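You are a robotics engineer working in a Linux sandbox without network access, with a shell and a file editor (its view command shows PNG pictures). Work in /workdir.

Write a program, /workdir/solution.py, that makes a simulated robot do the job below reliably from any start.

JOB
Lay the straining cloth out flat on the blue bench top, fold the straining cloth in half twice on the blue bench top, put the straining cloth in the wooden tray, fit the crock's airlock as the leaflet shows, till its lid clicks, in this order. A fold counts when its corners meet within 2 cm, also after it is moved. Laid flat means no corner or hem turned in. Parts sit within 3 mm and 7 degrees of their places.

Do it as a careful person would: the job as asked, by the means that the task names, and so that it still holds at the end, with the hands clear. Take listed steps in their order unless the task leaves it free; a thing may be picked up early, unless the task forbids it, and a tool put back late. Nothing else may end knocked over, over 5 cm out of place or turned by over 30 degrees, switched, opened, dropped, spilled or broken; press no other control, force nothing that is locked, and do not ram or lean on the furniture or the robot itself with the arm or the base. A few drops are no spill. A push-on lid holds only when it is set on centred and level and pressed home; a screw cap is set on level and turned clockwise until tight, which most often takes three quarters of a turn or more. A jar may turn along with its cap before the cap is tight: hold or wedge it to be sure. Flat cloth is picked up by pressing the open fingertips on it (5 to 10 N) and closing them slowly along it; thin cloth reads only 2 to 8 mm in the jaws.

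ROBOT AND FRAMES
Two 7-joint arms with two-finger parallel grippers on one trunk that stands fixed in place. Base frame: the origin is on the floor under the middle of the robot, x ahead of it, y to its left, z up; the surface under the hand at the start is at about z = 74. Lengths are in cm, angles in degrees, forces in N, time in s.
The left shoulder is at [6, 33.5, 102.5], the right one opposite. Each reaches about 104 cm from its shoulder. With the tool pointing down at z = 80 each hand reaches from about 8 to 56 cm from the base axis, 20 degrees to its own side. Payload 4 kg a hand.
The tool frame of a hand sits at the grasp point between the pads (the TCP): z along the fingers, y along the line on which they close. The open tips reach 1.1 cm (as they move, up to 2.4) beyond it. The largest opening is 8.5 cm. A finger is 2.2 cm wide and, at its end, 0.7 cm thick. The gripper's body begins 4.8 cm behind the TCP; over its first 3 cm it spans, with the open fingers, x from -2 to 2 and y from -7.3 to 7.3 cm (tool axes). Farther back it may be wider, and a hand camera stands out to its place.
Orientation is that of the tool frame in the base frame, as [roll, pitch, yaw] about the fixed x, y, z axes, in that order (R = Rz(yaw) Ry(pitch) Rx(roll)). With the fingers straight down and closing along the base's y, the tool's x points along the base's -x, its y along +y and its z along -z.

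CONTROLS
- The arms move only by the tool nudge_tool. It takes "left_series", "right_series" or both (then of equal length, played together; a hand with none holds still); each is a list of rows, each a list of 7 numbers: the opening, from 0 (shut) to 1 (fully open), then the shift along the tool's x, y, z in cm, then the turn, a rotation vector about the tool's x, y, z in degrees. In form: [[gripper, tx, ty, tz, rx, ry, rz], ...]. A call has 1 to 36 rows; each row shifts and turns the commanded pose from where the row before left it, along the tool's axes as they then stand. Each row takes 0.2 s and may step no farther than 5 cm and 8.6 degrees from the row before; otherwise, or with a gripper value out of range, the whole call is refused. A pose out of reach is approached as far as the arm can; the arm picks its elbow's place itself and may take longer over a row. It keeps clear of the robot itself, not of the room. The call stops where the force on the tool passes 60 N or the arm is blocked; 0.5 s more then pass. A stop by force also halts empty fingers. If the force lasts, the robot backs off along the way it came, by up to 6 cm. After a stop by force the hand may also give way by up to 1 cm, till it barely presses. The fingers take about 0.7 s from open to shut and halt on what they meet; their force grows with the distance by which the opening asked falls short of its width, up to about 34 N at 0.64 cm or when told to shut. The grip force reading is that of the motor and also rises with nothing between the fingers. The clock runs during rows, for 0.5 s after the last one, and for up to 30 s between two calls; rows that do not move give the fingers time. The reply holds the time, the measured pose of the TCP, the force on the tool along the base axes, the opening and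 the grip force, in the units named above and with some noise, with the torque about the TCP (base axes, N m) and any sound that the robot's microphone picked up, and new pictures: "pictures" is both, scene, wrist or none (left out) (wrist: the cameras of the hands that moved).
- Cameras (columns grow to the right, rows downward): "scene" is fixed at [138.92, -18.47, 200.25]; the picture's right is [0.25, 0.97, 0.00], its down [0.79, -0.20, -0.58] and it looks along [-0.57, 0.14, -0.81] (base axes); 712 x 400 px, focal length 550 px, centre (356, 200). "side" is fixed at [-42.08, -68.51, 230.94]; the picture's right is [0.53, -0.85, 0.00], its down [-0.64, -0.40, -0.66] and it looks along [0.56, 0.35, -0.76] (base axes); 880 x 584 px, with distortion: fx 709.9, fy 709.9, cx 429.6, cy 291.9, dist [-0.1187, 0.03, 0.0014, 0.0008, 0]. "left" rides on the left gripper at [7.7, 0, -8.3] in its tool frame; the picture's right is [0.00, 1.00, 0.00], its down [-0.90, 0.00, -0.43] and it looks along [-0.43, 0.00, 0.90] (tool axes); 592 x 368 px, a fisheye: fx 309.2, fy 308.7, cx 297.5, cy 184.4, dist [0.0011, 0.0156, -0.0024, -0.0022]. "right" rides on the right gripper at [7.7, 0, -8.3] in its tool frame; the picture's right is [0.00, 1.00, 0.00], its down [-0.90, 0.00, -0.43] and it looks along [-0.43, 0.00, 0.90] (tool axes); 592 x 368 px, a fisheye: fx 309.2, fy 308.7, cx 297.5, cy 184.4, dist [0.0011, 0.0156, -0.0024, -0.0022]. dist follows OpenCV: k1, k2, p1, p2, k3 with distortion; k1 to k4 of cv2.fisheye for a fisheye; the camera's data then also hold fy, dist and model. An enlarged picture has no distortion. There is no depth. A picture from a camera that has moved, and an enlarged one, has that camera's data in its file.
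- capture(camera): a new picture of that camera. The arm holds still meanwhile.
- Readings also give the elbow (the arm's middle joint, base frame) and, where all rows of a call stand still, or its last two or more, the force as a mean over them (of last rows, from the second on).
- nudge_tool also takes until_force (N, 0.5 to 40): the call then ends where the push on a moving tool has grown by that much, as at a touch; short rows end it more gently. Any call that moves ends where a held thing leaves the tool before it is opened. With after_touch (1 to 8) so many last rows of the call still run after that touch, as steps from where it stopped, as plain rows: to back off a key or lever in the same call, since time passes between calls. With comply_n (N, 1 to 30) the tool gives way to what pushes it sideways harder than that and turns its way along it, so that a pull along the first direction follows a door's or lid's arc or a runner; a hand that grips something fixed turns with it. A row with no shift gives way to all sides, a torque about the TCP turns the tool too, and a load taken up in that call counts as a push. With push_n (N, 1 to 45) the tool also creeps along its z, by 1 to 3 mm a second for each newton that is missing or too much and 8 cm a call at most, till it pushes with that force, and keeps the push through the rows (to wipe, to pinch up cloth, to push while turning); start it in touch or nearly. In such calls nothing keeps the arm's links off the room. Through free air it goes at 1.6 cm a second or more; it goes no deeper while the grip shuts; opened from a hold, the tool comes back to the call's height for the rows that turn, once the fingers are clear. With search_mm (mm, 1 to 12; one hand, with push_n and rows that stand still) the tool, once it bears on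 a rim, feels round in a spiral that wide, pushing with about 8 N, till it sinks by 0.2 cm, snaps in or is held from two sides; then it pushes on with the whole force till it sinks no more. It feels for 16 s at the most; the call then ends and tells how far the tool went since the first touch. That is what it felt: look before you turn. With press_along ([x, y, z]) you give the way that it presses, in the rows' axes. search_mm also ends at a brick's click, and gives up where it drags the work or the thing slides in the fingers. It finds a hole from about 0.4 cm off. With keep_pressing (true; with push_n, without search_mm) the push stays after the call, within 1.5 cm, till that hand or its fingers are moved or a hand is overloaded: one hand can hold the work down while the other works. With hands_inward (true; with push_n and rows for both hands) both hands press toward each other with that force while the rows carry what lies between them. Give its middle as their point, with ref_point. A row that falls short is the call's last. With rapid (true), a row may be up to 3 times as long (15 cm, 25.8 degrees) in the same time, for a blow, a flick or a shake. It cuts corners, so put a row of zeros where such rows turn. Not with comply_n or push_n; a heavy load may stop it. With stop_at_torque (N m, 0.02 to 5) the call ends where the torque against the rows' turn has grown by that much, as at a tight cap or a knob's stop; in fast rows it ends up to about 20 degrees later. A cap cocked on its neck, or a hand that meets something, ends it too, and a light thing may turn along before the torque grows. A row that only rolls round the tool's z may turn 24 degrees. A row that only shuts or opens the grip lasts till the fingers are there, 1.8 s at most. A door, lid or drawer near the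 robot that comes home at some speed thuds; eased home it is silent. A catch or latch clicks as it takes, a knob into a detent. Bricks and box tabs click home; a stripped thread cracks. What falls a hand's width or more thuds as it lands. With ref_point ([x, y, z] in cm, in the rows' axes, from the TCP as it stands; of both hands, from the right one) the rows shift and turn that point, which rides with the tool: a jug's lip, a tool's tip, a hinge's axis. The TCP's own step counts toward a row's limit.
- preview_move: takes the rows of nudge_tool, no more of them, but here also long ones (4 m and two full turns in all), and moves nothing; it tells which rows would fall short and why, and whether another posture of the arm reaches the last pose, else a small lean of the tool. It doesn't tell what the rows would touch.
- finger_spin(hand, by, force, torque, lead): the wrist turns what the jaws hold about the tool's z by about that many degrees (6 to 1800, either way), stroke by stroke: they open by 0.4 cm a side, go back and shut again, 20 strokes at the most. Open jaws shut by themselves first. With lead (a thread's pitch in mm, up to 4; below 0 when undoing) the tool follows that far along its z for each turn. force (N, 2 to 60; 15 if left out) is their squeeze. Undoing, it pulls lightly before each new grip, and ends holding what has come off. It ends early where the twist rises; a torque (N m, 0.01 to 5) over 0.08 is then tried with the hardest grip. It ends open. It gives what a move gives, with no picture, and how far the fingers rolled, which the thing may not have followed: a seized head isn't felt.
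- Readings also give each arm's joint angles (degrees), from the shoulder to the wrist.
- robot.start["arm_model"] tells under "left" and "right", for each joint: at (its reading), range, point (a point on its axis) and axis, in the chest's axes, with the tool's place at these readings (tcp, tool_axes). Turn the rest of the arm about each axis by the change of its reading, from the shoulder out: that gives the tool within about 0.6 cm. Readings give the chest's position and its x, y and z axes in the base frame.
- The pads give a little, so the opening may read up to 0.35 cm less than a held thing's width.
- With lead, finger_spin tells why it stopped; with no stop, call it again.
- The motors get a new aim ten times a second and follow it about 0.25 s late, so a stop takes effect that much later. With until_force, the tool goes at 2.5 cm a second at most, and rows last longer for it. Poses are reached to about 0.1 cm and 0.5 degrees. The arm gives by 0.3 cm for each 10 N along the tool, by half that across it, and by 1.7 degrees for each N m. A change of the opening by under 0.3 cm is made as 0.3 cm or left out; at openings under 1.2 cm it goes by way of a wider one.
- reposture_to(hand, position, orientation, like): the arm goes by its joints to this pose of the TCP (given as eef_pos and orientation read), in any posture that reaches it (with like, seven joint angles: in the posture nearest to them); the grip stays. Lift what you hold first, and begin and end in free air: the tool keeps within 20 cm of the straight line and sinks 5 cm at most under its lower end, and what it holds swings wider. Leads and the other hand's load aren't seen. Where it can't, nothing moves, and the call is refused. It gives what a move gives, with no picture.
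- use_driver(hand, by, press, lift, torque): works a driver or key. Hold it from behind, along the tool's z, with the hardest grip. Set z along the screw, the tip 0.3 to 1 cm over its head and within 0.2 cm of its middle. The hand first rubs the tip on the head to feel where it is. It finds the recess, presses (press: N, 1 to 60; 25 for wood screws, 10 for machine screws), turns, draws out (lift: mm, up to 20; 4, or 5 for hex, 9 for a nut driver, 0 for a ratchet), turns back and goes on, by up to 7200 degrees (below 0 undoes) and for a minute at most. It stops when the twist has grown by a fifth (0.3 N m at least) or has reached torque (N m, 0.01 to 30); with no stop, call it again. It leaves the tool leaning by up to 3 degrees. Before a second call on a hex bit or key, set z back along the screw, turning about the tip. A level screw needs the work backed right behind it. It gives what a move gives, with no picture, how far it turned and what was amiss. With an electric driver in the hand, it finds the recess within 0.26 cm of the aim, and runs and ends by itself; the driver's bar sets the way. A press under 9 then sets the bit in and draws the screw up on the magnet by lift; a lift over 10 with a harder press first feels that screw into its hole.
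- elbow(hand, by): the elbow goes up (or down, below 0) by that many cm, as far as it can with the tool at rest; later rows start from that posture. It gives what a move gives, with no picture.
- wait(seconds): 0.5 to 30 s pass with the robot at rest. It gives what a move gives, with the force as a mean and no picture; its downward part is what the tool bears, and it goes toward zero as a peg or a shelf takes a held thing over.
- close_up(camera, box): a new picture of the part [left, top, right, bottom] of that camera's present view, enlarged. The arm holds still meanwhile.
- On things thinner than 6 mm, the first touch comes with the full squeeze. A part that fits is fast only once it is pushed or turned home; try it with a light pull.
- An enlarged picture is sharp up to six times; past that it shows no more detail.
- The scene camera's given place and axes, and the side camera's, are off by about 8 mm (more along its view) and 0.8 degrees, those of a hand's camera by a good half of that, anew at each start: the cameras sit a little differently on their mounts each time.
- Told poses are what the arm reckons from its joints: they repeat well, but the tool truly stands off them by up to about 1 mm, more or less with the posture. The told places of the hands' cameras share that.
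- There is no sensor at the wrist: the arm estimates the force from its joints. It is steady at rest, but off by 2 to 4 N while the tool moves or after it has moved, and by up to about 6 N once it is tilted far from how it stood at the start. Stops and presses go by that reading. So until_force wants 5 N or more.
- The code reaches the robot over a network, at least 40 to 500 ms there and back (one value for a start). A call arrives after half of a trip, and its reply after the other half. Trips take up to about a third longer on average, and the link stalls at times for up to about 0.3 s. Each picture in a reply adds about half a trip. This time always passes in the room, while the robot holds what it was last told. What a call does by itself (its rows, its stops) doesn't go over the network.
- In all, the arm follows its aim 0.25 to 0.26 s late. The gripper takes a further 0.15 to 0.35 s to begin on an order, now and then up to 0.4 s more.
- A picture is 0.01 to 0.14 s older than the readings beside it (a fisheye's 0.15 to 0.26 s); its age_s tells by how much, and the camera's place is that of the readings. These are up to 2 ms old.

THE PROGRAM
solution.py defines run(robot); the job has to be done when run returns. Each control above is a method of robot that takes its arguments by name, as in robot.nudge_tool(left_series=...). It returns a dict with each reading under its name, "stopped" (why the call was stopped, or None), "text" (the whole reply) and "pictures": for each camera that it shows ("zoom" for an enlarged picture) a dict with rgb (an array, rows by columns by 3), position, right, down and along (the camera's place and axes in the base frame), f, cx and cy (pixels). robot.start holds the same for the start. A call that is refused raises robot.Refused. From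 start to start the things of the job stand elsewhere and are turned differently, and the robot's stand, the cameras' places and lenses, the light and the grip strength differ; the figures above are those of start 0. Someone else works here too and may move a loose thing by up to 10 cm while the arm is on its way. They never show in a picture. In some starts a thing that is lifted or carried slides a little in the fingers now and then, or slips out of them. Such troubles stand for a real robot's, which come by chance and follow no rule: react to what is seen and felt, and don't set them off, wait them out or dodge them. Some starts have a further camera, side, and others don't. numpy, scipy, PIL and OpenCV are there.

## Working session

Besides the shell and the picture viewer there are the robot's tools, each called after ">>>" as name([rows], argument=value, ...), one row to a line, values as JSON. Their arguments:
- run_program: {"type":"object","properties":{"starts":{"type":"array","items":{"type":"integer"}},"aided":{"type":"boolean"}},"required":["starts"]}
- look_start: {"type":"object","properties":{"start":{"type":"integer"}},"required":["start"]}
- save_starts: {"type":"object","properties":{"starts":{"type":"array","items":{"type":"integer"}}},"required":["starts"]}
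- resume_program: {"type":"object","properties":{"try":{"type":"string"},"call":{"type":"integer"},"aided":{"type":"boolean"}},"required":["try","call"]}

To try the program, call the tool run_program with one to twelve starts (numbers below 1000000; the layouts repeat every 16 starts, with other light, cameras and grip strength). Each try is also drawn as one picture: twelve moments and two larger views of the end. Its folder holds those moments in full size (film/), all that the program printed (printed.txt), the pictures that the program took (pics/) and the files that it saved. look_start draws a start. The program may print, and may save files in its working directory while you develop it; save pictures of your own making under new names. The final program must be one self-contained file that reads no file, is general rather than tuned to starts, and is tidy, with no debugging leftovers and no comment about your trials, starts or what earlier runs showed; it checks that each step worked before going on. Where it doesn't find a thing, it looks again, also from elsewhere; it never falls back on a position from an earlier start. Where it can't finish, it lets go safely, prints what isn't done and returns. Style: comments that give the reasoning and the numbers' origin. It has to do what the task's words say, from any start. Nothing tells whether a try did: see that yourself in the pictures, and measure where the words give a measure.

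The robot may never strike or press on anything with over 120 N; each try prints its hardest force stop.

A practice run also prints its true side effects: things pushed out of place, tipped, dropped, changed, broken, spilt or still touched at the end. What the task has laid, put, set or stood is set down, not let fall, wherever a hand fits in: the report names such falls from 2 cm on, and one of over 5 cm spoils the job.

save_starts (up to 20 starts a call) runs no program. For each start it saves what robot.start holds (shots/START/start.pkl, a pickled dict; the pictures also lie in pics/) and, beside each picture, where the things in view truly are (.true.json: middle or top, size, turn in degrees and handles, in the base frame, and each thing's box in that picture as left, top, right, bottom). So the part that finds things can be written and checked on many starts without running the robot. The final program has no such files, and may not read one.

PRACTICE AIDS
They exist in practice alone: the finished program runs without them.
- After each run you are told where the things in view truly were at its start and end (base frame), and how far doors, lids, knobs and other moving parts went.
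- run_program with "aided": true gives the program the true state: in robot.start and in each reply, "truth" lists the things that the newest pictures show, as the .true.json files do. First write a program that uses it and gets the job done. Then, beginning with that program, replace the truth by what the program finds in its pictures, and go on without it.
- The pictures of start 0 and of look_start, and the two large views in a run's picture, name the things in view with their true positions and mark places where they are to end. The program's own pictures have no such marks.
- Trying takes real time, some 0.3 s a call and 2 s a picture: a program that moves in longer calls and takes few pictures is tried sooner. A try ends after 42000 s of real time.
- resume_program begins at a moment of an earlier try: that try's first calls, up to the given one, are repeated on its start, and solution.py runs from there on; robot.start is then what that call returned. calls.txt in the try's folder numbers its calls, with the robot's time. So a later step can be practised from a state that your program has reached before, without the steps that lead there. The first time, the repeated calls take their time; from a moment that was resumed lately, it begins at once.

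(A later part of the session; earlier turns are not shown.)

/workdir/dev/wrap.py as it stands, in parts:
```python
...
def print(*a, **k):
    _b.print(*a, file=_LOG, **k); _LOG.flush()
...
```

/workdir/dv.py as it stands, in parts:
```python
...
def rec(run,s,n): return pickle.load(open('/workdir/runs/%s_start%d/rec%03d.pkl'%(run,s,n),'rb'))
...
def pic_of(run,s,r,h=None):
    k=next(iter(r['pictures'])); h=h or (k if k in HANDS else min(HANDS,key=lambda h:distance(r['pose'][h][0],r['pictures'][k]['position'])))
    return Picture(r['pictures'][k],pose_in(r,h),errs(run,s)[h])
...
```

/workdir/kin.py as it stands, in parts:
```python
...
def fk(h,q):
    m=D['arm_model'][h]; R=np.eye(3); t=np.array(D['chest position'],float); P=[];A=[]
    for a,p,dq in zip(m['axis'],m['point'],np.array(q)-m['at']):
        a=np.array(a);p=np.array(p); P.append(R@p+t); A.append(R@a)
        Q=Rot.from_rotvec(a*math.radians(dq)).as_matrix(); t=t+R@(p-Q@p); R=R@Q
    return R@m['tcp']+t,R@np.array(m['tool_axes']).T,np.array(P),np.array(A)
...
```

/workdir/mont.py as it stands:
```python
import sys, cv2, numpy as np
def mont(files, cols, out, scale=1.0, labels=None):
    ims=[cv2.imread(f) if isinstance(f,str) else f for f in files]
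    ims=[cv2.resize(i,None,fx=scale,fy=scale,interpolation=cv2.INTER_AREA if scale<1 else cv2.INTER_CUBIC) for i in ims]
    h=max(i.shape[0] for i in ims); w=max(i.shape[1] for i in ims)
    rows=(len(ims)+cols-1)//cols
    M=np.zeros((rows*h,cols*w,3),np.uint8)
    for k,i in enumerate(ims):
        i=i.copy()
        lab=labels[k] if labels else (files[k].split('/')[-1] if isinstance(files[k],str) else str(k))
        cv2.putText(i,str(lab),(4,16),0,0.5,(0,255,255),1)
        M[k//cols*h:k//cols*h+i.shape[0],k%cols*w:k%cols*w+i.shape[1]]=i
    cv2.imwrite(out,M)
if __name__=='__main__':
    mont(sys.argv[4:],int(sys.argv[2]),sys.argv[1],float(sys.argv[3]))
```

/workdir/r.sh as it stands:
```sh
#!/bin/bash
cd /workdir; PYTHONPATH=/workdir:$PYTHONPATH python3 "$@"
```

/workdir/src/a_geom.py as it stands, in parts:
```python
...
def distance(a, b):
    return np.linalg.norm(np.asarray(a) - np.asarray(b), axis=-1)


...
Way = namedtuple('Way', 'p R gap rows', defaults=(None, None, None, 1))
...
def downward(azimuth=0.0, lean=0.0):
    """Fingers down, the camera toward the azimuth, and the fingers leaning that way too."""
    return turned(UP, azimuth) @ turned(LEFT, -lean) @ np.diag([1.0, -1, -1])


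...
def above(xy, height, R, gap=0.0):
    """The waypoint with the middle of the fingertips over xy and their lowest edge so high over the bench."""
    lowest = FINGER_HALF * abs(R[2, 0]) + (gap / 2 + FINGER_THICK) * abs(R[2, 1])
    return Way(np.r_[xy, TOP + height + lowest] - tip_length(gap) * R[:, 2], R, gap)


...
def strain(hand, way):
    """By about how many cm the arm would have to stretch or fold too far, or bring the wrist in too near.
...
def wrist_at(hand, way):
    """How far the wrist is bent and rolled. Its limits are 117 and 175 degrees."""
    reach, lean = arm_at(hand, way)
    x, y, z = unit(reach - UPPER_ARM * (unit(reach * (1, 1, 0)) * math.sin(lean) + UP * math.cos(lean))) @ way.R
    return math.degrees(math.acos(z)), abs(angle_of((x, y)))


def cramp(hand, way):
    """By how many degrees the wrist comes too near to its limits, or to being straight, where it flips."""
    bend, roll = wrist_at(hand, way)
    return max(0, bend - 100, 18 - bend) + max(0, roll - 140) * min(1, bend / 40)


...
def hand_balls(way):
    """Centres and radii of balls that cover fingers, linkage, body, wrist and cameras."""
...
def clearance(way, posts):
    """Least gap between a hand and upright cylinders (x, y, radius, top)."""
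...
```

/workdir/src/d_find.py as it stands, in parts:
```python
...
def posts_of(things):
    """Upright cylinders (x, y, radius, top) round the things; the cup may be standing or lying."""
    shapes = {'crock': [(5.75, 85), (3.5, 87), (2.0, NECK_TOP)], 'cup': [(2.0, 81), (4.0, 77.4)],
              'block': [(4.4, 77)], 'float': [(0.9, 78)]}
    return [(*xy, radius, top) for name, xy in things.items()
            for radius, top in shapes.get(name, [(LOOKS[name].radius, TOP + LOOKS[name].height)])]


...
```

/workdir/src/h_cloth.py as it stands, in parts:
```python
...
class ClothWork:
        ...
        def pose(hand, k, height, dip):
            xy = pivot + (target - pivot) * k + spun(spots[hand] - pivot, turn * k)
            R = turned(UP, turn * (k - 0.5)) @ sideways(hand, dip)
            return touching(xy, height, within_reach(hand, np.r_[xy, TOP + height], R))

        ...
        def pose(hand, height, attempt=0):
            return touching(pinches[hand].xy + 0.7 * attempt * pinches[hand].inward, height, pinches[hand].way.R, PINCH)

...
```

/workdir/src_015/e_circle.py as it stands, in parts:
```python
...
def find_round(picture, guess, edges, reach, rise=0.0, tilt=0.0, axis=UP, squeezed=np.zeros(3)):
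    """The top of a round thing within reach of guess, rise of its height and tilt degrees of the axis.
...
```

```bash
cd /workdir; for s in 16 22 23; do echo == $s; awk '/CLOTH END/{f=1} f' runs/016_start$s/log.txt | grep -v -E 'close_up|capture' | grep -E 'insert|seat_home|ROUND|sunk|Fitting' | sed -E 's/ J\[[^]]*\]//' | cut -c1-250 | sed -n 8,48p; done
```

```text
== 16
  #267 t655.5 seat_home<fit | l p[62.2, 17.5, 93.1] F[0, 0, 0] g6.91/0
  #268 t657.1 seat_home<fit | l p[57.6, 17.5, 93.9] F[1, 0, 0] g7.60/0
ROUND guess [62.8  17.47 87.9 ] got [62.88 17.45 87.9 ] axis [0. 0. 1.] 0.77 ('free', array([62.88, 17.45, 87.86]), 0.78) [('green neck ring', [63.0, 17.5, 87.3], [86.8, 87.9], 0)]
ROUND guess [54.74 31.84 76.8 ] got [54.65 31.89 76.8 ] axis [0. 0. 1.] 0.84 None [('rubber bung', [54.8, 31.9, 75.4], [74.0, 76.8], 0)]
  #277 t672.0 sight<insert<fit | l p[57.7, 17.4, 95.7] F[0, -1, 1] g3.23/19
ROUND guess [57.82 17.43 94.45] got [57.85 17.4  94.45] axis [-0. -0.  1.] 0.73 ('free', array([57.73, 17.4 , 94.21]), 0.78) [('rubber bung', [58.0, 17.4, 93.1], [91.7, 94.5], 0)]
ROUND guess [62.8  17.47 89.2 ] got [62.81 17.45 89.2 ] axis [0. 0. 1.] 0.81 None [('cider crock', [62.9, 17.5, 81.6], [74.0, 89.2], 0)]
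  #280 t674.7 insert<fit | l p[62.7, 17.4, 93.9] F[0, -1, 2] g3.23/18
  #281 t677.4 insert<fit | l p[62.8, 17.5, 92.7] F[0, 0, 2] g3.23/18 | stopped in row 9 (left hand): the force on the tool changed by as much as was asked; the commanded pose now lies on the row's line, as far along as the tool got
sunk bung 0.53 [-0.03  0.06  0.04]
  #282 t678.7 insert<fit | l p[62.8, 17.5, 95.7] F[-1, 0, 1] g3.23/19
  #283 t680.1 sight<insert<fit | l p[57.7, 17.5, 95.7] F[1, -1, 0] g3.23/18
ROUND guess [57.83 17.44 94.49] got [57.64 17.43 94.15] axis [-0. -0.  1.] 0.78 ('free', array([57.64, 17.43, 94.15]), 0.78) [('rubber bung', [57.9, 17.5, 93.1], [91.7, 94.5], 0)]
ROUND guess [62.81 17.45 89.2 ] got [62.82 17.45 89.2 ] axis [0. 0. 1.] 0.81 None [('cider crock', [62.9, 17.5, 81.6], [74.0, 89.2], 0)]
  #286 t683.0 insert<fit | l p[62.8, 17.5, 94.2] F[0, 1, 1] g3.20/18
  #287 t685.5 insert<fit | l p[62.9, 17.5, 93.2] F[0, 1, 2] g3.20/18 | stopped in row 9 (left hand): the force on the tool changed by as much as was asked; the commanded pose now lies on the row's line, as far along as the tool got
sunk bung 0.34 [0.04 0.03 0.04]
  #288 t686.6 insert<fit | l p[62.9, 17.5, 96.1] F[1, 0, 0] g3.20/17
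  #289 t688.1 sight<insert<fit | l p[57.9, 17.4, 96.0] F[1, 0, 0] g3.20/18
ROUND guess [57.84 17.36 94.47] got [57.85 17.36 94.47] axis [-0. -0.  1.] 0.77 ('free', array([57.89, 17.36, 94.53]), 0.78) [('rubber bung', [58.1, 17.4, 93.4], [92.0, 94.8], 0)]
ROUND guess [62.82 17.45 89.2 ] got [62.81 17.43 89.2 ] axis [0. 0. 1.] 0.80 None [('cider crock', [62.9, 17.5, 81.6], [74.0, 89.2], 0)]
  #292 t690.9 insert<fit | l p[62.9, 17.4, 94.2] F[0, 0, 1] g3.20/17
  #293 t693.3 insert<fit | l p[63.0, 17.5, 93.2] F[0, 0, 3] g3.20/18 | stopped in row 8 (left hand): the force on the tool changed by as much as was asked; the commanded pose now lies on the row's line, as far along as the tool got
sunk bung 0.36 [0.12 0.09 0.02]
  #294 t694.5 insert<fit | l p[63.0, 17.5, 96.1] F[1, -1, 0] g3.20/18
  #295 t695.9 sight<insert<fit | l p[57.8, 17.5, 96.1] F[1, 0, 0] g3.20/18
ROUND guess [57.78 17.46 94.52] got [57.78 17.5  94.52] axis [-0. -0.  1.] 0.78 ('free', array([57.83, 17.5 , 94.61]), 0.78) [('rubber bung', [58.1, 17.5, 93.5], [92.1, 94.9], 0)]
ROUND guess [62.81 17.43 89.2 ] got [62.8  17.47 89.2 ] axis [0. 0. 1.] 0.81 None [('cider crock', [62.9, 17.5, 81.6], [74.0, 89.2], 0)]
  #298 t698.7 insert<fit | l p[62.9, 17.5, 94.3] F[0, -1, 1] g3.20/18
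  #299 t701.6 insert<fit | l p[62.7, 17.4, 92.6] F[0, -1, 1] g3.20/17 | stopped in row 10 (left hand): the force on the tool changed by as much as was asked; the commanded pose now lies on the row's line, as far along as the tool got
sunk bung 0.94 [-0.2  -0.05 -0.04]
  #300 t704.4 push<seat_home<fit | l p[62.7, 17.4, 92.3] F[-3, 0, 14] g3.20/18
  #301 t705.4 push<seat_home<fit | l p[62.7, 17.4, 92.3] F[1, -1, 7] g3.20/17
  #302 t708.2 seat_home<fit | l p[62.2, 17.4, 95.9] F[0, -1, 1] g4.93/0
  #303 t709.6 seat_home<fit | l p[57.6, 17.5, 95.6] F[1, 0, 2] g5.63/0
ROUND guess [62.8  17.47 90.4 ] got [62.84 17.38 91.05] axis [0. 0. 1.] 0.87 ('free', array([62.84, 17.38, 91.05]), 0.87) [('rubber bung', [63.0, 17.4, 89.7], [88.3, 91.1], 1)]
  #305 t712.9 seat_home<fit | l p[63.3, 17.5, 94.4] F[0, 0, 1] g0.00/34
  #306 t713.9 seat_home<fit | l p[63.3, 17.5, 94.4] F[0, 0, 0] g0.00/34
  #307 t714.8 seat_home<fit | l p[63.5, 17.5, 94.8] F[0, 0, 1] g0.00/35
  #308 t717.6 push<seat_home<fit | l p[63.5, 17.5, 92.8] F[-12, 3, 39] g0.00/33
  #309 t718.6 push<seat_home<fit | l p[63.5, 17.5, 92.8] F[1, 1, 16] g0.00/32
== 22
  #223 t536.1 seat_home<fit | l p[63.6, 31.7, 93.1] F[1, 2, 1] g6.95/0
  #224 t537.6 seat_home<fit | l p[58.6, 31.8, 93.9] F[2, 0, 0] g7.68/0
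ROUND guess [63.44 31.73 87.9 ] got [63.47 31.69 87.9 ] axis [0. 0. 1.] 0.70 ('free', array([63.47, 31.69, 87.9 ]), 0.7) [('green neck ring', [63.6, 31.6, 87.3], [86.8, 87.9], 0)]
ROUND guess [35.38 20.54 76.8 ] got [35.02 20.48 76.8 ] axis [0. 0. 1.] 0.85 None [('rubber bung', [34.9, 20.5, 75.4], [74.0, 76.8], 0)]
  #233 t554.2 sight<insert<fit | l p[58.2, 31.7, 95.7] F[1, 1, 2] g3.20/16
ROUND guess [58.38 31.67 94.48] got [58.28 31.68 94.48] axis [ 0.01 -0.    1.  ] 0.79 ('free', array([58.2 , 31.68, 94.3 ]), 0.82) [('rubber bung', [58.4, 31.6, 93.1], [91.7, 94.5], 0)]
ROUND guess [63.44 31.73 89.2 ] got [63.4  31.74 89.2 ] axis [0. 0. 1.] 0.81 None [('cider crock', [63.5, 31.7, 81.6], [74.0, 89.2], 0)]
  #236 t556.9 insert<fit | l p[63.3, 31.7, 93.9] F[0, 1, 1] g3.20/16
  #237 t559.9 insert<fit | l p[63.3, 31.7, 91.6] F[2, 0, 5] g3.20/15
sunk bung 1.58 [0.04 0.04 0.05]
  #238 t562.6 push<seat_home<fit | l p[63.3, 31.7, 91.6] F[-2, 0, 15] g3.25/17
  #239 t563.5 push<seat_home<fit | l p[63.3, 31.7, 91.6] F[3, 0, 4] g3.20/16
  #240 t566.8 seat_home<fit | l p[63.0, 31.7, 95.4] F[1, 1, -1] g4.88/0
  #241 t568.4 seat_home<fit | l p[58.3, 31.8, 95.5] F[2, 0, 0] g5.68/0
ROUND guess [63.4  31.74 90.4 ] got [63.4  31.72 90.4 ] axis [0. 0. 1.] 0.88 ('free', array([63.4 , 31.72, 90.4 ]), 0.88) [('rubber bung', [63.5, 31.6, 89.0], [87.6, 90.4], 0)]
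ROUND guess [44.65 32.63 80.4 ] got [44.48 32.69 80.4 ] axis [0. 0. 1.] 0.82 None [('airlock cup', [44.6, 32.6, 77.5], [74.0, 81.0], 0)]
  #250 t583.8 sight<insert<fit | l p[58.0, 31.8, 98.5] F[0, 0, 0] g3.40/30
ROUND guess [58.38 31.78 99.18] got [58.48 31.8  99.18] axis [ 0. -0.  1.] 0.62 ('free', array([58.34, 31.79, 99.02]), 0.64) [('airlock cup', [58.6, 31.7, 96.3], [92.8, 99.8], 0)]
ROUND guess [63.4  31.74 90.4 ] got [63.37 31.71 90.4 ] axis [0. 0. 1.] 0.88 None [('rubber bung', [63.5, 31.6, 89.0], [87.6, 90.4], 0)]
  #253 t586.4 insert<fit | l p[62.9, 31.7, 96.7] F[0, 1, 0] g3.40/30
  #254 t589.8 insert<fit | l p[63.0, 31.7, 93.9] F[1, 2, 4] g3.40/30
sunk cup 2.22 [0.03 0.   0.18]
  #255 t592.5 push<seat_home<fit | l p[63.1, 31.7, 93.6] F[-6, 2, 28] g3.40/30
  #256 t593.5 push<seat_home<fit | l p[63.0, 31.7, 93.7] F[3, 2, 10] g3.40/30
  #257 t596.1 seat_home<fit | l p[62.5, 31.8, 97.0] F[1, 1, 0] g4.67/0
  #258 t597.6 seat_home<fit | l p[57.6, 31.7, 98.0] F[1, 1, 0] g5.41/0
  #259 t598.6 seat_home<fit | l p[57.6, 31.7, 98.0] F[1, 1, 0] g5.41/0
  #260 t599.5 seat_home<fit | l p[57.9, 31.7, 98.7] F[0, 1, 0] g5.41/0
ROUND guess [63.37 31.71 94.6 ] got [63.43 31.73 94.6 ] axis [0. 0. 1.] 0.87 ('free', array([63.43, 31.73, 94.57]), 0.87) [('airlock cup', [63.5, 31.6, 91.7], [88.2, 95.2], 0)]
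ROUND guess [37.41 25.71 78.  ] got [37.1  25.69 78.  ] axis [0. 0. 1.] 0.76 None [('yellow float', [37.0, 25.6, 76.0], [74.0, 78.0], 0)]
  #269 t615.9 sight<insert<fit | l p[58.1, 31.7, 103.0] F[0, 2, 1] g1.92/23
ROUND guess [ 58.37  31.71 101.68] got [ 58.33  31.72 101.68] axis [-0.  0.  1.] 0.81 ('free', array([ 58.29,  31.72, 101.59]), 0.81) [('yellow float', [58.4, 31.6, 99.7], [97.7, 101.7], 0)]
ROUND guess [63.37 31.71 94.6 ] got [63.45 31.74 94.6 ] axis [0. 0. 1.] 0.84 None [('airlock cup', [63.5, 31.6, 91.7], [88.2, 95.2], 0)]
  #272 t618.5 insert<fit | l p[63.3, 31.8, 101.3] F[1, 1, 1] g1.92/22
  #273 t622.4 insert<fit | l p[63.2, 31.7, 97.5] F[2, 1, 2] g1.92/23
sunk float 3.04 [-0.08 -0.02 -0.06]
  #274 t624.5 seat_home<fit | l p[62.9, 31.8, 101.5] F[2, 2, 2] g3.25/0
  #275 t626.1 seat_home<fit | l p[58.3, 31.8, 103.0] F[0, 2, 0] g3.93/0
ROUND guess [63.45 31.74 95.6 ] got [63.42 31.75 95.6 ] axis [0. 0. 1.] 0.92 ('free', array([63.43, 31.75, 95.62]), 0.92) [('yellow float', [63.5, 31.7, 93.6], [91.6, 95.6], 0)]
ROUND guess [47.55 15.01 76.2 ] got [47.28 14.76 76.2 ] axis [0. 0. 1.] 0.78 None [('red airlock lid', [47.3, 14.7, 75.1], [74.0, 76.2], 0)]
  #284 t640.9 sight<insert<fit | l p[58.6, 31.8, 99.7] F[1, 1, 0] g4.23/30
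== 23
  #65 t104.0 seat_home<fit | l p[70.0, 38.8, 93.1] F[-3, 1, -1] g6.92/0
  #66 t105.6 seat_home<fit | l p[65.3, 38.7, 93.8] F[-3, 0, 0] g7.60/0
ROUND guess [70.41 38.73 87.9 ] got [70.46 38.72 87.9 ] axis [0. 0. 1.] 0.77 ('free', array([70.46, 38.72, 87.99]), 0.78) [('green neck ring', [70.5, 38.8, 87.3], [86.8, 87.9], 0)]
ROUND guess [55.22 57.19 76.8 ] got [54.83 57.5  76.8 ] axis [0. 0. 1.] 0.84 None [('rubber bung', [54.8, 57.6, 75.4], [74.0, 76.8], 0)]
  #75 t120.5 sight<insert<fit | l p[65.3, 38.7, 95.6] F[-3, 1, 0] g3.27/18
ROUND guess [65.44 38.69 94.41] got [65.37 38.71 94.41] axis [-0. -0.  1.] 0.77 ('free', array([65.29, 38.7 , 94.24]), 0.79) [('rubber bung', [65.5, 38.7, 93.0], [91.6, 94.4], 0)]
ROUND guess [70.41 38.73 89.2 ] got [70.42 38.74 89.2 ] axis [0. 0. 1.] 0.78 None [('cider crock', [70.5, 38.8, 81.6], [74.0, 89.2], 0)]
  #78 t122.9 insert<fit | l p[70.4, 38.7, 93.8] F[-1, 1, 0] g3.27/18
  #79 t125.5 insert<fit | l p[70.4, 38.8, 92.6] F[-1, 0, 0] g3.27/18 | stopped in row 9 (left hand): the force on the tool changed by as much as was asked; the commanded pose now lies on the row's line, as far along as the tool got
sunk bung 0.54 [-0.02  0.05  0.07]
  #80 t126.8 insert<fit | l p[70.4, 38.7, 95.6] F[-2, 1, 0] g3.27/18
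  #81 t128.1 sight<insert<fit | l p[65.3, 38.7, 95.6] F[-2, 1, 1] g3.27/18
ROUND guess [65.39 38.76 94.48] got [65.4  38.75 94.48] axis [-0. -0.  1.] 0.76 ('free', array([65.27, 38.75, 94.24]), 0.8) [('rubber bung', [65.5, 38.8, 93.1], [91.7, 94.5], 0)]
ROUND guess [70.42 38.74 89.2 ] got [70.42 38.74 89.2 ] axis [0. 0. 1.] 0.78 None [('cider crock', [70.5, 38.8, 81.6], [74.0, 89.2], 0)]
  #84 t130.4 insert<fit | l p[70.4, 38.7, 93.8] F[-2, -1, -1] g3.27/18
  #85 t132.9 insert<fit | l p[70.3, 38.8, 92.5] F[0, 1, 0] g3.27/18 | stopped in row 9 (left hand): the force on the tool changed by as much as was asked; the commanded pose now lies on the row's line, as far along as the tool got
sunk bung 0.6 [-0.05  0.04  0.03]
  #86 t134.3 insert<fit | l p[70.3, 38.7, 95.7] F[-1, 0, -2] g3.27/18
  #87 t135.6 sight<insert<fit | l p[65.3, 38.6, 95.7] F[-2, 1, -1] g3.27/18
ROUND guess [65.37 38.66 94.54] got [65.41 38.66 94.54] axis [-0. -0.  1.] 0.74 ('free', array([65.27, 38.67, 94.29]), 0.79) [('rubber bung', [65.5, 38.7, 93.1], [91.7, 94.5], 0)]
ROUND guess [70.42 38.74 89.2 ] got [70.44 38.72 89.2 ] axis [0. 0. 1.] 0.78 None [('cider crock', [70.5, 38.8, 81.6], [74.0, 89.2], 0)]
  #90 t138.0 insert<fit | l p[70.3, 38.7, 93.9] F[-2, 1, -1] g3.27/18
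  #91 t140.5 insert<fit | l p[70.4, 38.7, 92.6] F[-1, 2, 0] g3.27/18 | stopped in row 9 (left hand): the force on the tool changed by as much as was asked; the commanded pose now lies on the row's line, as far along as the tool got
sunk bung 0.55 [ 0.15  0.05 -0.09]
  #92 t141.8 insert<fit | l p[70.4, 38.7, 95.6] F[-2, 0, -1] g3.27/19
  #93 t143.1 sight<insert<fit | l p[65.4, 38.8, 95.6] F[-2, 1, 0] g3.27/18
ROUND guess [65.49 38.8  94.49] got [65.46 38.77 94.49] axis [-0. -0.  1.] 0.75 ('free', array([65.31, 38.77, 94.22]), 0.79) [('rubber bung', [65.5, 38.9, 93.1], [91.7, 94.5], 0)]
ROUND guess [70.44 38.72 89.2 ] got [70.42 38.7  89.2 ] axis [0. 0. 1.] 0.78 None [('cider crock', [70.5, 38.8, 81.6], [74.0, 89.2], 0)]
  #96 t145.6 insert<fit | l p[70.4, 38.7, 93.9] F[-2, 1, 0] g3.27/18
  #97 t148.2 insert<fit | l p[70.2, 38.7, 92.5] F[-1, 1, 0] g3.27/18 | stopped in row 10 (left hand): the force on the tool changed by as much as was asked; the commanded pose now lies on the row's line, as far along as the tool got
sunk bung 0.61 [-0.25 -0.01 -0.04]
  #98 t150.9 push<seat_home<fit | l p[70.2, 38.7, 92.2] F[-5, 0, 14] g3.27/18
  #99 t151.8 push<seat_home<fit | l p[70.2, 38.7, 92.2] F[1, 1, 6] g3.27/18
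  #100 t154.4 seat_home<fit | l p[69.6, 38.7, 95.5] F[-2, 1, 0] g4.86/0
  #101 t155.7 seat_home<fit | l p[65.0, 38.8, 95.0] F[-1, 1, 0] g5.59/0
  #102 t156.6 seat_home<fit | l p[65.1, 38.7, 95.0] F[-1, 1, 0] g5.59/0
  #103 t157.5 seat_home<fit | l p[65.3, 38.7, 95.7] F[-1, 1, -2] g5.59/0
ROUND guess [70.42 38.7  90.4 ] got [70.39 38.73 91.11] axis [0. 0. 1.] 0.88 ('free', array([70.39, 38.73, 91.11]), 0.88) [('rubber bung', [70.4, 38.8, 89.6], [88.2, 91.1], 1)]
  #105 t160.7 seat_home<fit | l p[71.1, 38.7, 94.9] F[-1, 0, 1] g0.00/22
  #106 t163.4 push<seat_home<fit | l p[71.3, 38.6, 92.9] F[-12, 1, 37] g0.00/20
  #107 t164.3 push<seat_home<fit | l p[71.3, 38.6, 92.9] F[2, 0, 18] g0.00/20
```

```bash
cd /workdir; cat > t13.py <<'E'
from dv import *
import re
np.set_printoptions(precision=2,suppress=True,linewidth=200)
C=[]
for f in sorted(glob.glob('runs/016_start*/log.txt')):
    s=int(f.split('start')[1].split('/')[0]); L=open(f).read().split('\n'); k=0
    for i,l in enumerate(L):
        if l.startswith('ROUND') and 'bung' in l and "'free'" in l and 'sight' in L[i-1] and k<2:
            n=int(re.match(r'  #(\d+)',L[i-1])[1]); r=rec('016',s,n); t=r['truth']['rubber bung']; k+=1
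            C.append((s,n,pic_of('016',s,r),np.r_[t['centre'][:2],t['foot_top_z'][1]]))
ims=[cv2.resize(c[2].rgb[:,:,::-1],(400,400)) for c in C[:8]]; cv2.imwrite('v/a.png',np.vstack([np.hstack(ims[:4]),np.hstack(ims[4:8])]))
for edges in ([(1.8,0),(0.51,0.08),(1.8,1.2)],[(1.76,0),(0.51,0.08),(1.76,1.2)],[(1.76,0),(0.5,0.08)],[(1.74,0),(0.5,0.0)]):
    E=[]
    for s,n,p,T in C:
        a=find_round(p,T,edges,0.5,0,squeezed=p.pose.R[:,1]); b=find_round(p,T,edges,0.5,1.2,squeezed=p.pose.R[:,1])
        E.append(np.r_[a.centre-T,a.support,b.centre-T,b.support])
    E=np.array(E); print(edges,'\n',E.mean(0),'\n',E.std(0),'\n',abs(E).max(0))
E
./r.sh t13.py; grep -h -A1 'close_up.*seat_home' runs/01[56]_start*/log.txt | grep ROUND | python3 -c "
import sys,re,collections
d=collections.defaultdict(list)
for l in sys.stdin:
    z=re.search(r'guess \[.* ([\d.]+) *\] got',l)[1]; d[z].append(float(re.search(r'\] (\d\.\d\d) ',l)[1]))
for k,v in d.items(): print(k,sorted(v))"
```

```text
[(1.8, 0), (0.51, 0.08), (1.8, 1.2)] 
 [-0.04 -0.05  0.    0.73 -0.23 -0.03 -0.35  0.8 ] 
 [0.06 0.05 0.   0.03 0.09 0.05 0.13 0.02] 
 [0.12 0.11 0.   0.79 0.38 0.1  0.57 0.82]
[(1.76, 0), (0.51, 0.08), (1.76, 1.2)] 
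 [-0.03 -0.05  0.    0.76 -0.15 -0.03 -0.2   0.78] 
 [0.06 0.05 0.   0.02 0.06 0.04 0.11 0.02] 
 [0.12 0.11 0.   0.79 0.26 0.09 0.37 0.81]
[(1.76, 0), (0.5, 0.08)] 
 [-0.03 -0.03  0.    0.77 -0.2  -0.03 -0.27  0.81] 
 [0.06 0.05 0.   0.02 0.11 0.04 0.14 0.01] 
 [0.12 0.08 0.   0.82 0.31 0.08 0.41 0.83]
[(1.74, 0), (0.5, 0.0)] 
 [-0.   -0.04  0.    0.75 -0.03 -0.04 -0.03  0.76] 
 [0.06 0.05 0.   0.02 0.14 0.06 0.23 0.02] 
 [0.11 0.12 0.   0.78 0.41 0.13 0.62 0.79]
87.9 [0.68, 0.69, 0.7, 0.71, 0.74, 0.75, 0.76, 0.76, 0.76, 0.77, 0.77, 0.77, 0.78, 0.78, 0.78, 0.78, 0.79, 0.79, 0.79, 0.79, 0.8, 0.8, 0.8, 0.81]
90.4 [0.43, 0.59, 0.86, 0.86, 0.87, 0.87, 0.87, 0.87, 0.87, 0.87, 0.87, 0.87, 0.88, 0.88, 0.88, 0.88, 0.88, 0.88, 0.88, 0.88, 0.88, 0.88, 0.88, 0.88, 0.88, 0.88, 0.88, 0.88, 0.89]
94.6 [0.64, 0.67, 0.71, 0.71, 0.76, 0.81, 0.83, 0.85, 0.85, 0.86, 0.86, 0.86, 0.86, 0.87, 0.87, 0.87]
95.6 [0.88, 0.89, 0.9, 0.9, 0.91, 0.91, 0.91, 0.92, 0.92, 0.92, 0.92, 0.92, 0.92, 0.93, 0.93]
96.2 [0.69, 0.73, 0.74, 0.75, 0.75, 0.77, 0.77, 0.78, 0.78, 0.78, 0.79, 0.8, 0.8]
```

View /workdir/v/a.png

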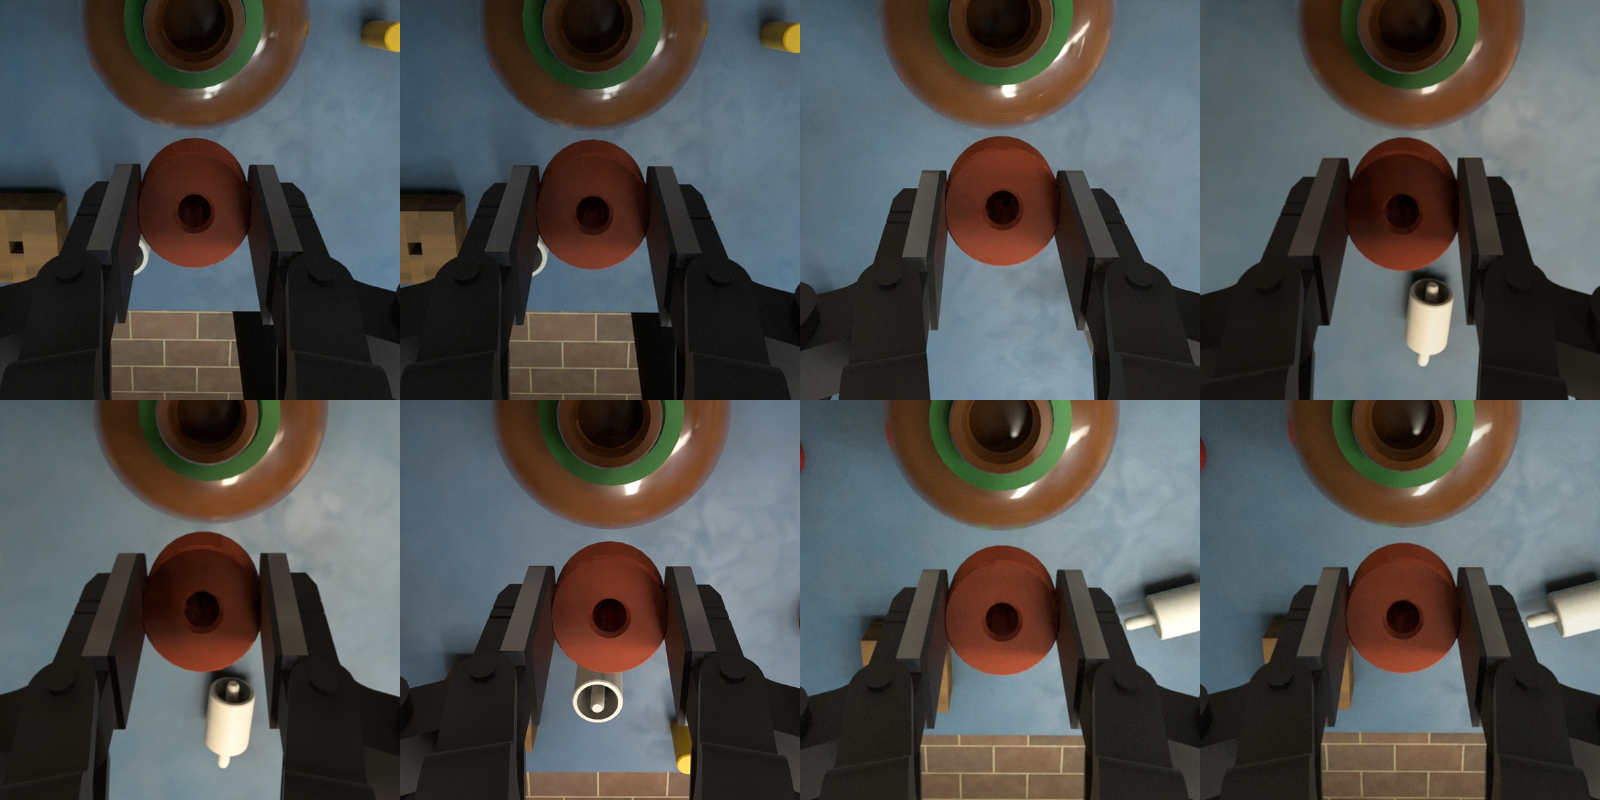

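```bash
cd /workdir; cat > t14.py <<'E'
from dv import *
import kin
np.set_printoptions(precision=1,suppress=True,linewidth=200)
q=[-11, 60, 20, 61, -21, 62, 80]; p,R,_,_=kin.fk('left',q); print(p,R[:,0],R[:,2])
posts=posts_of({'crock':(69.9,44.1)})
for az,lean in ((-48,0),(-48,15),(-48,30),(-48,45),(-48,-15),(105,0),(132,0),(132,15)):
    w=above(np.array([66.37,53.59]),0.3,downward(az,lean),5.2)
    print(az,lean,round(clearance(w,posts),1),round(clearance(w,posts+[(69.9,44.1,2.1,96.2)]),1),round(strain('left',w),1),round(cramp('left',w),1),wrist_at('left',w))
c,r=hand_balls(Way(p,R,5.25)); print(clearance(Way(p,R,5.25),posts)); print(np.c_[c,r,distance(c[:,:2],(69.9,44.1))])
E
./r.sh t14.py
```

```text
[66.2 53.6 77.4] [ 0.7 -0.7  0. ] [ 0. -0. -1.]
-48 0 -2.3 -2.3 0.0 0 (59.61893695394409, 66.40647174967587)
-48 15 -0.3 -0.3 0.0 0 (50.93983659689589, 85.30219068661643)
-48 30 2.0 2.0 0.0 0 (50.340175977133185, 108.0685905497965)
-48 45 3.2 3.2 0.0 0 (57.1551633624699, 127.21843643814606)
-48 -15 -4.4 -4.4 0.0 0 (74.80240795853692, 55.29723063000349)
105 0 0.4 0.4 0.0 0 (59.61893695394409, 86.59352809732411)
132 0 0.4 0.4 0.0 0 (59.61893695394409, 113.59352807032408)
132 15 -2.2 -2.2 0.0 0 (74.80240787023543, 124.70276922691335)
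-2.224989526122654
[[ 64.   51.6  76.2   1.1   9.6]
 [ 63.8  51.5  77.9   1.3   9.6]
 [ 63.2  51.   79.9   1.7   9.6]
 [ 62.7  50.6  82.5   2.    9.7]
 [ 62.6  50.6  84.5   2.1   9.8]
 [ 68.4  55.5  76.2   1.1  11.5]
 [ 68.6  55.7  77.9   1.3  11.7]
 [ 69.1  56.2  79.9   1.7  12.2]
 [ 69.6  56.8  82.4   2.   12.7]
 [ 69.6  56.8  84.4   2.1  12.7]
 [ 66.1  53.8  86.4   4.   10.4]
 [ 66.1  53.8  90.4   4.5  10.5]
 [ 66.   53.9  95.4   4.7  10.6]
 [ 65.9  54.  101.4   4.7  10.7]
 [ 65.9  54.1 107.4   5.   10.8]
 [ 71.5  47.6  86.6   2.6   3.9]
 [ 67.8  48.1  93.1   2.6   4.5]
 [ 71.5  51.4  93.1   2.6   7.5]]
```

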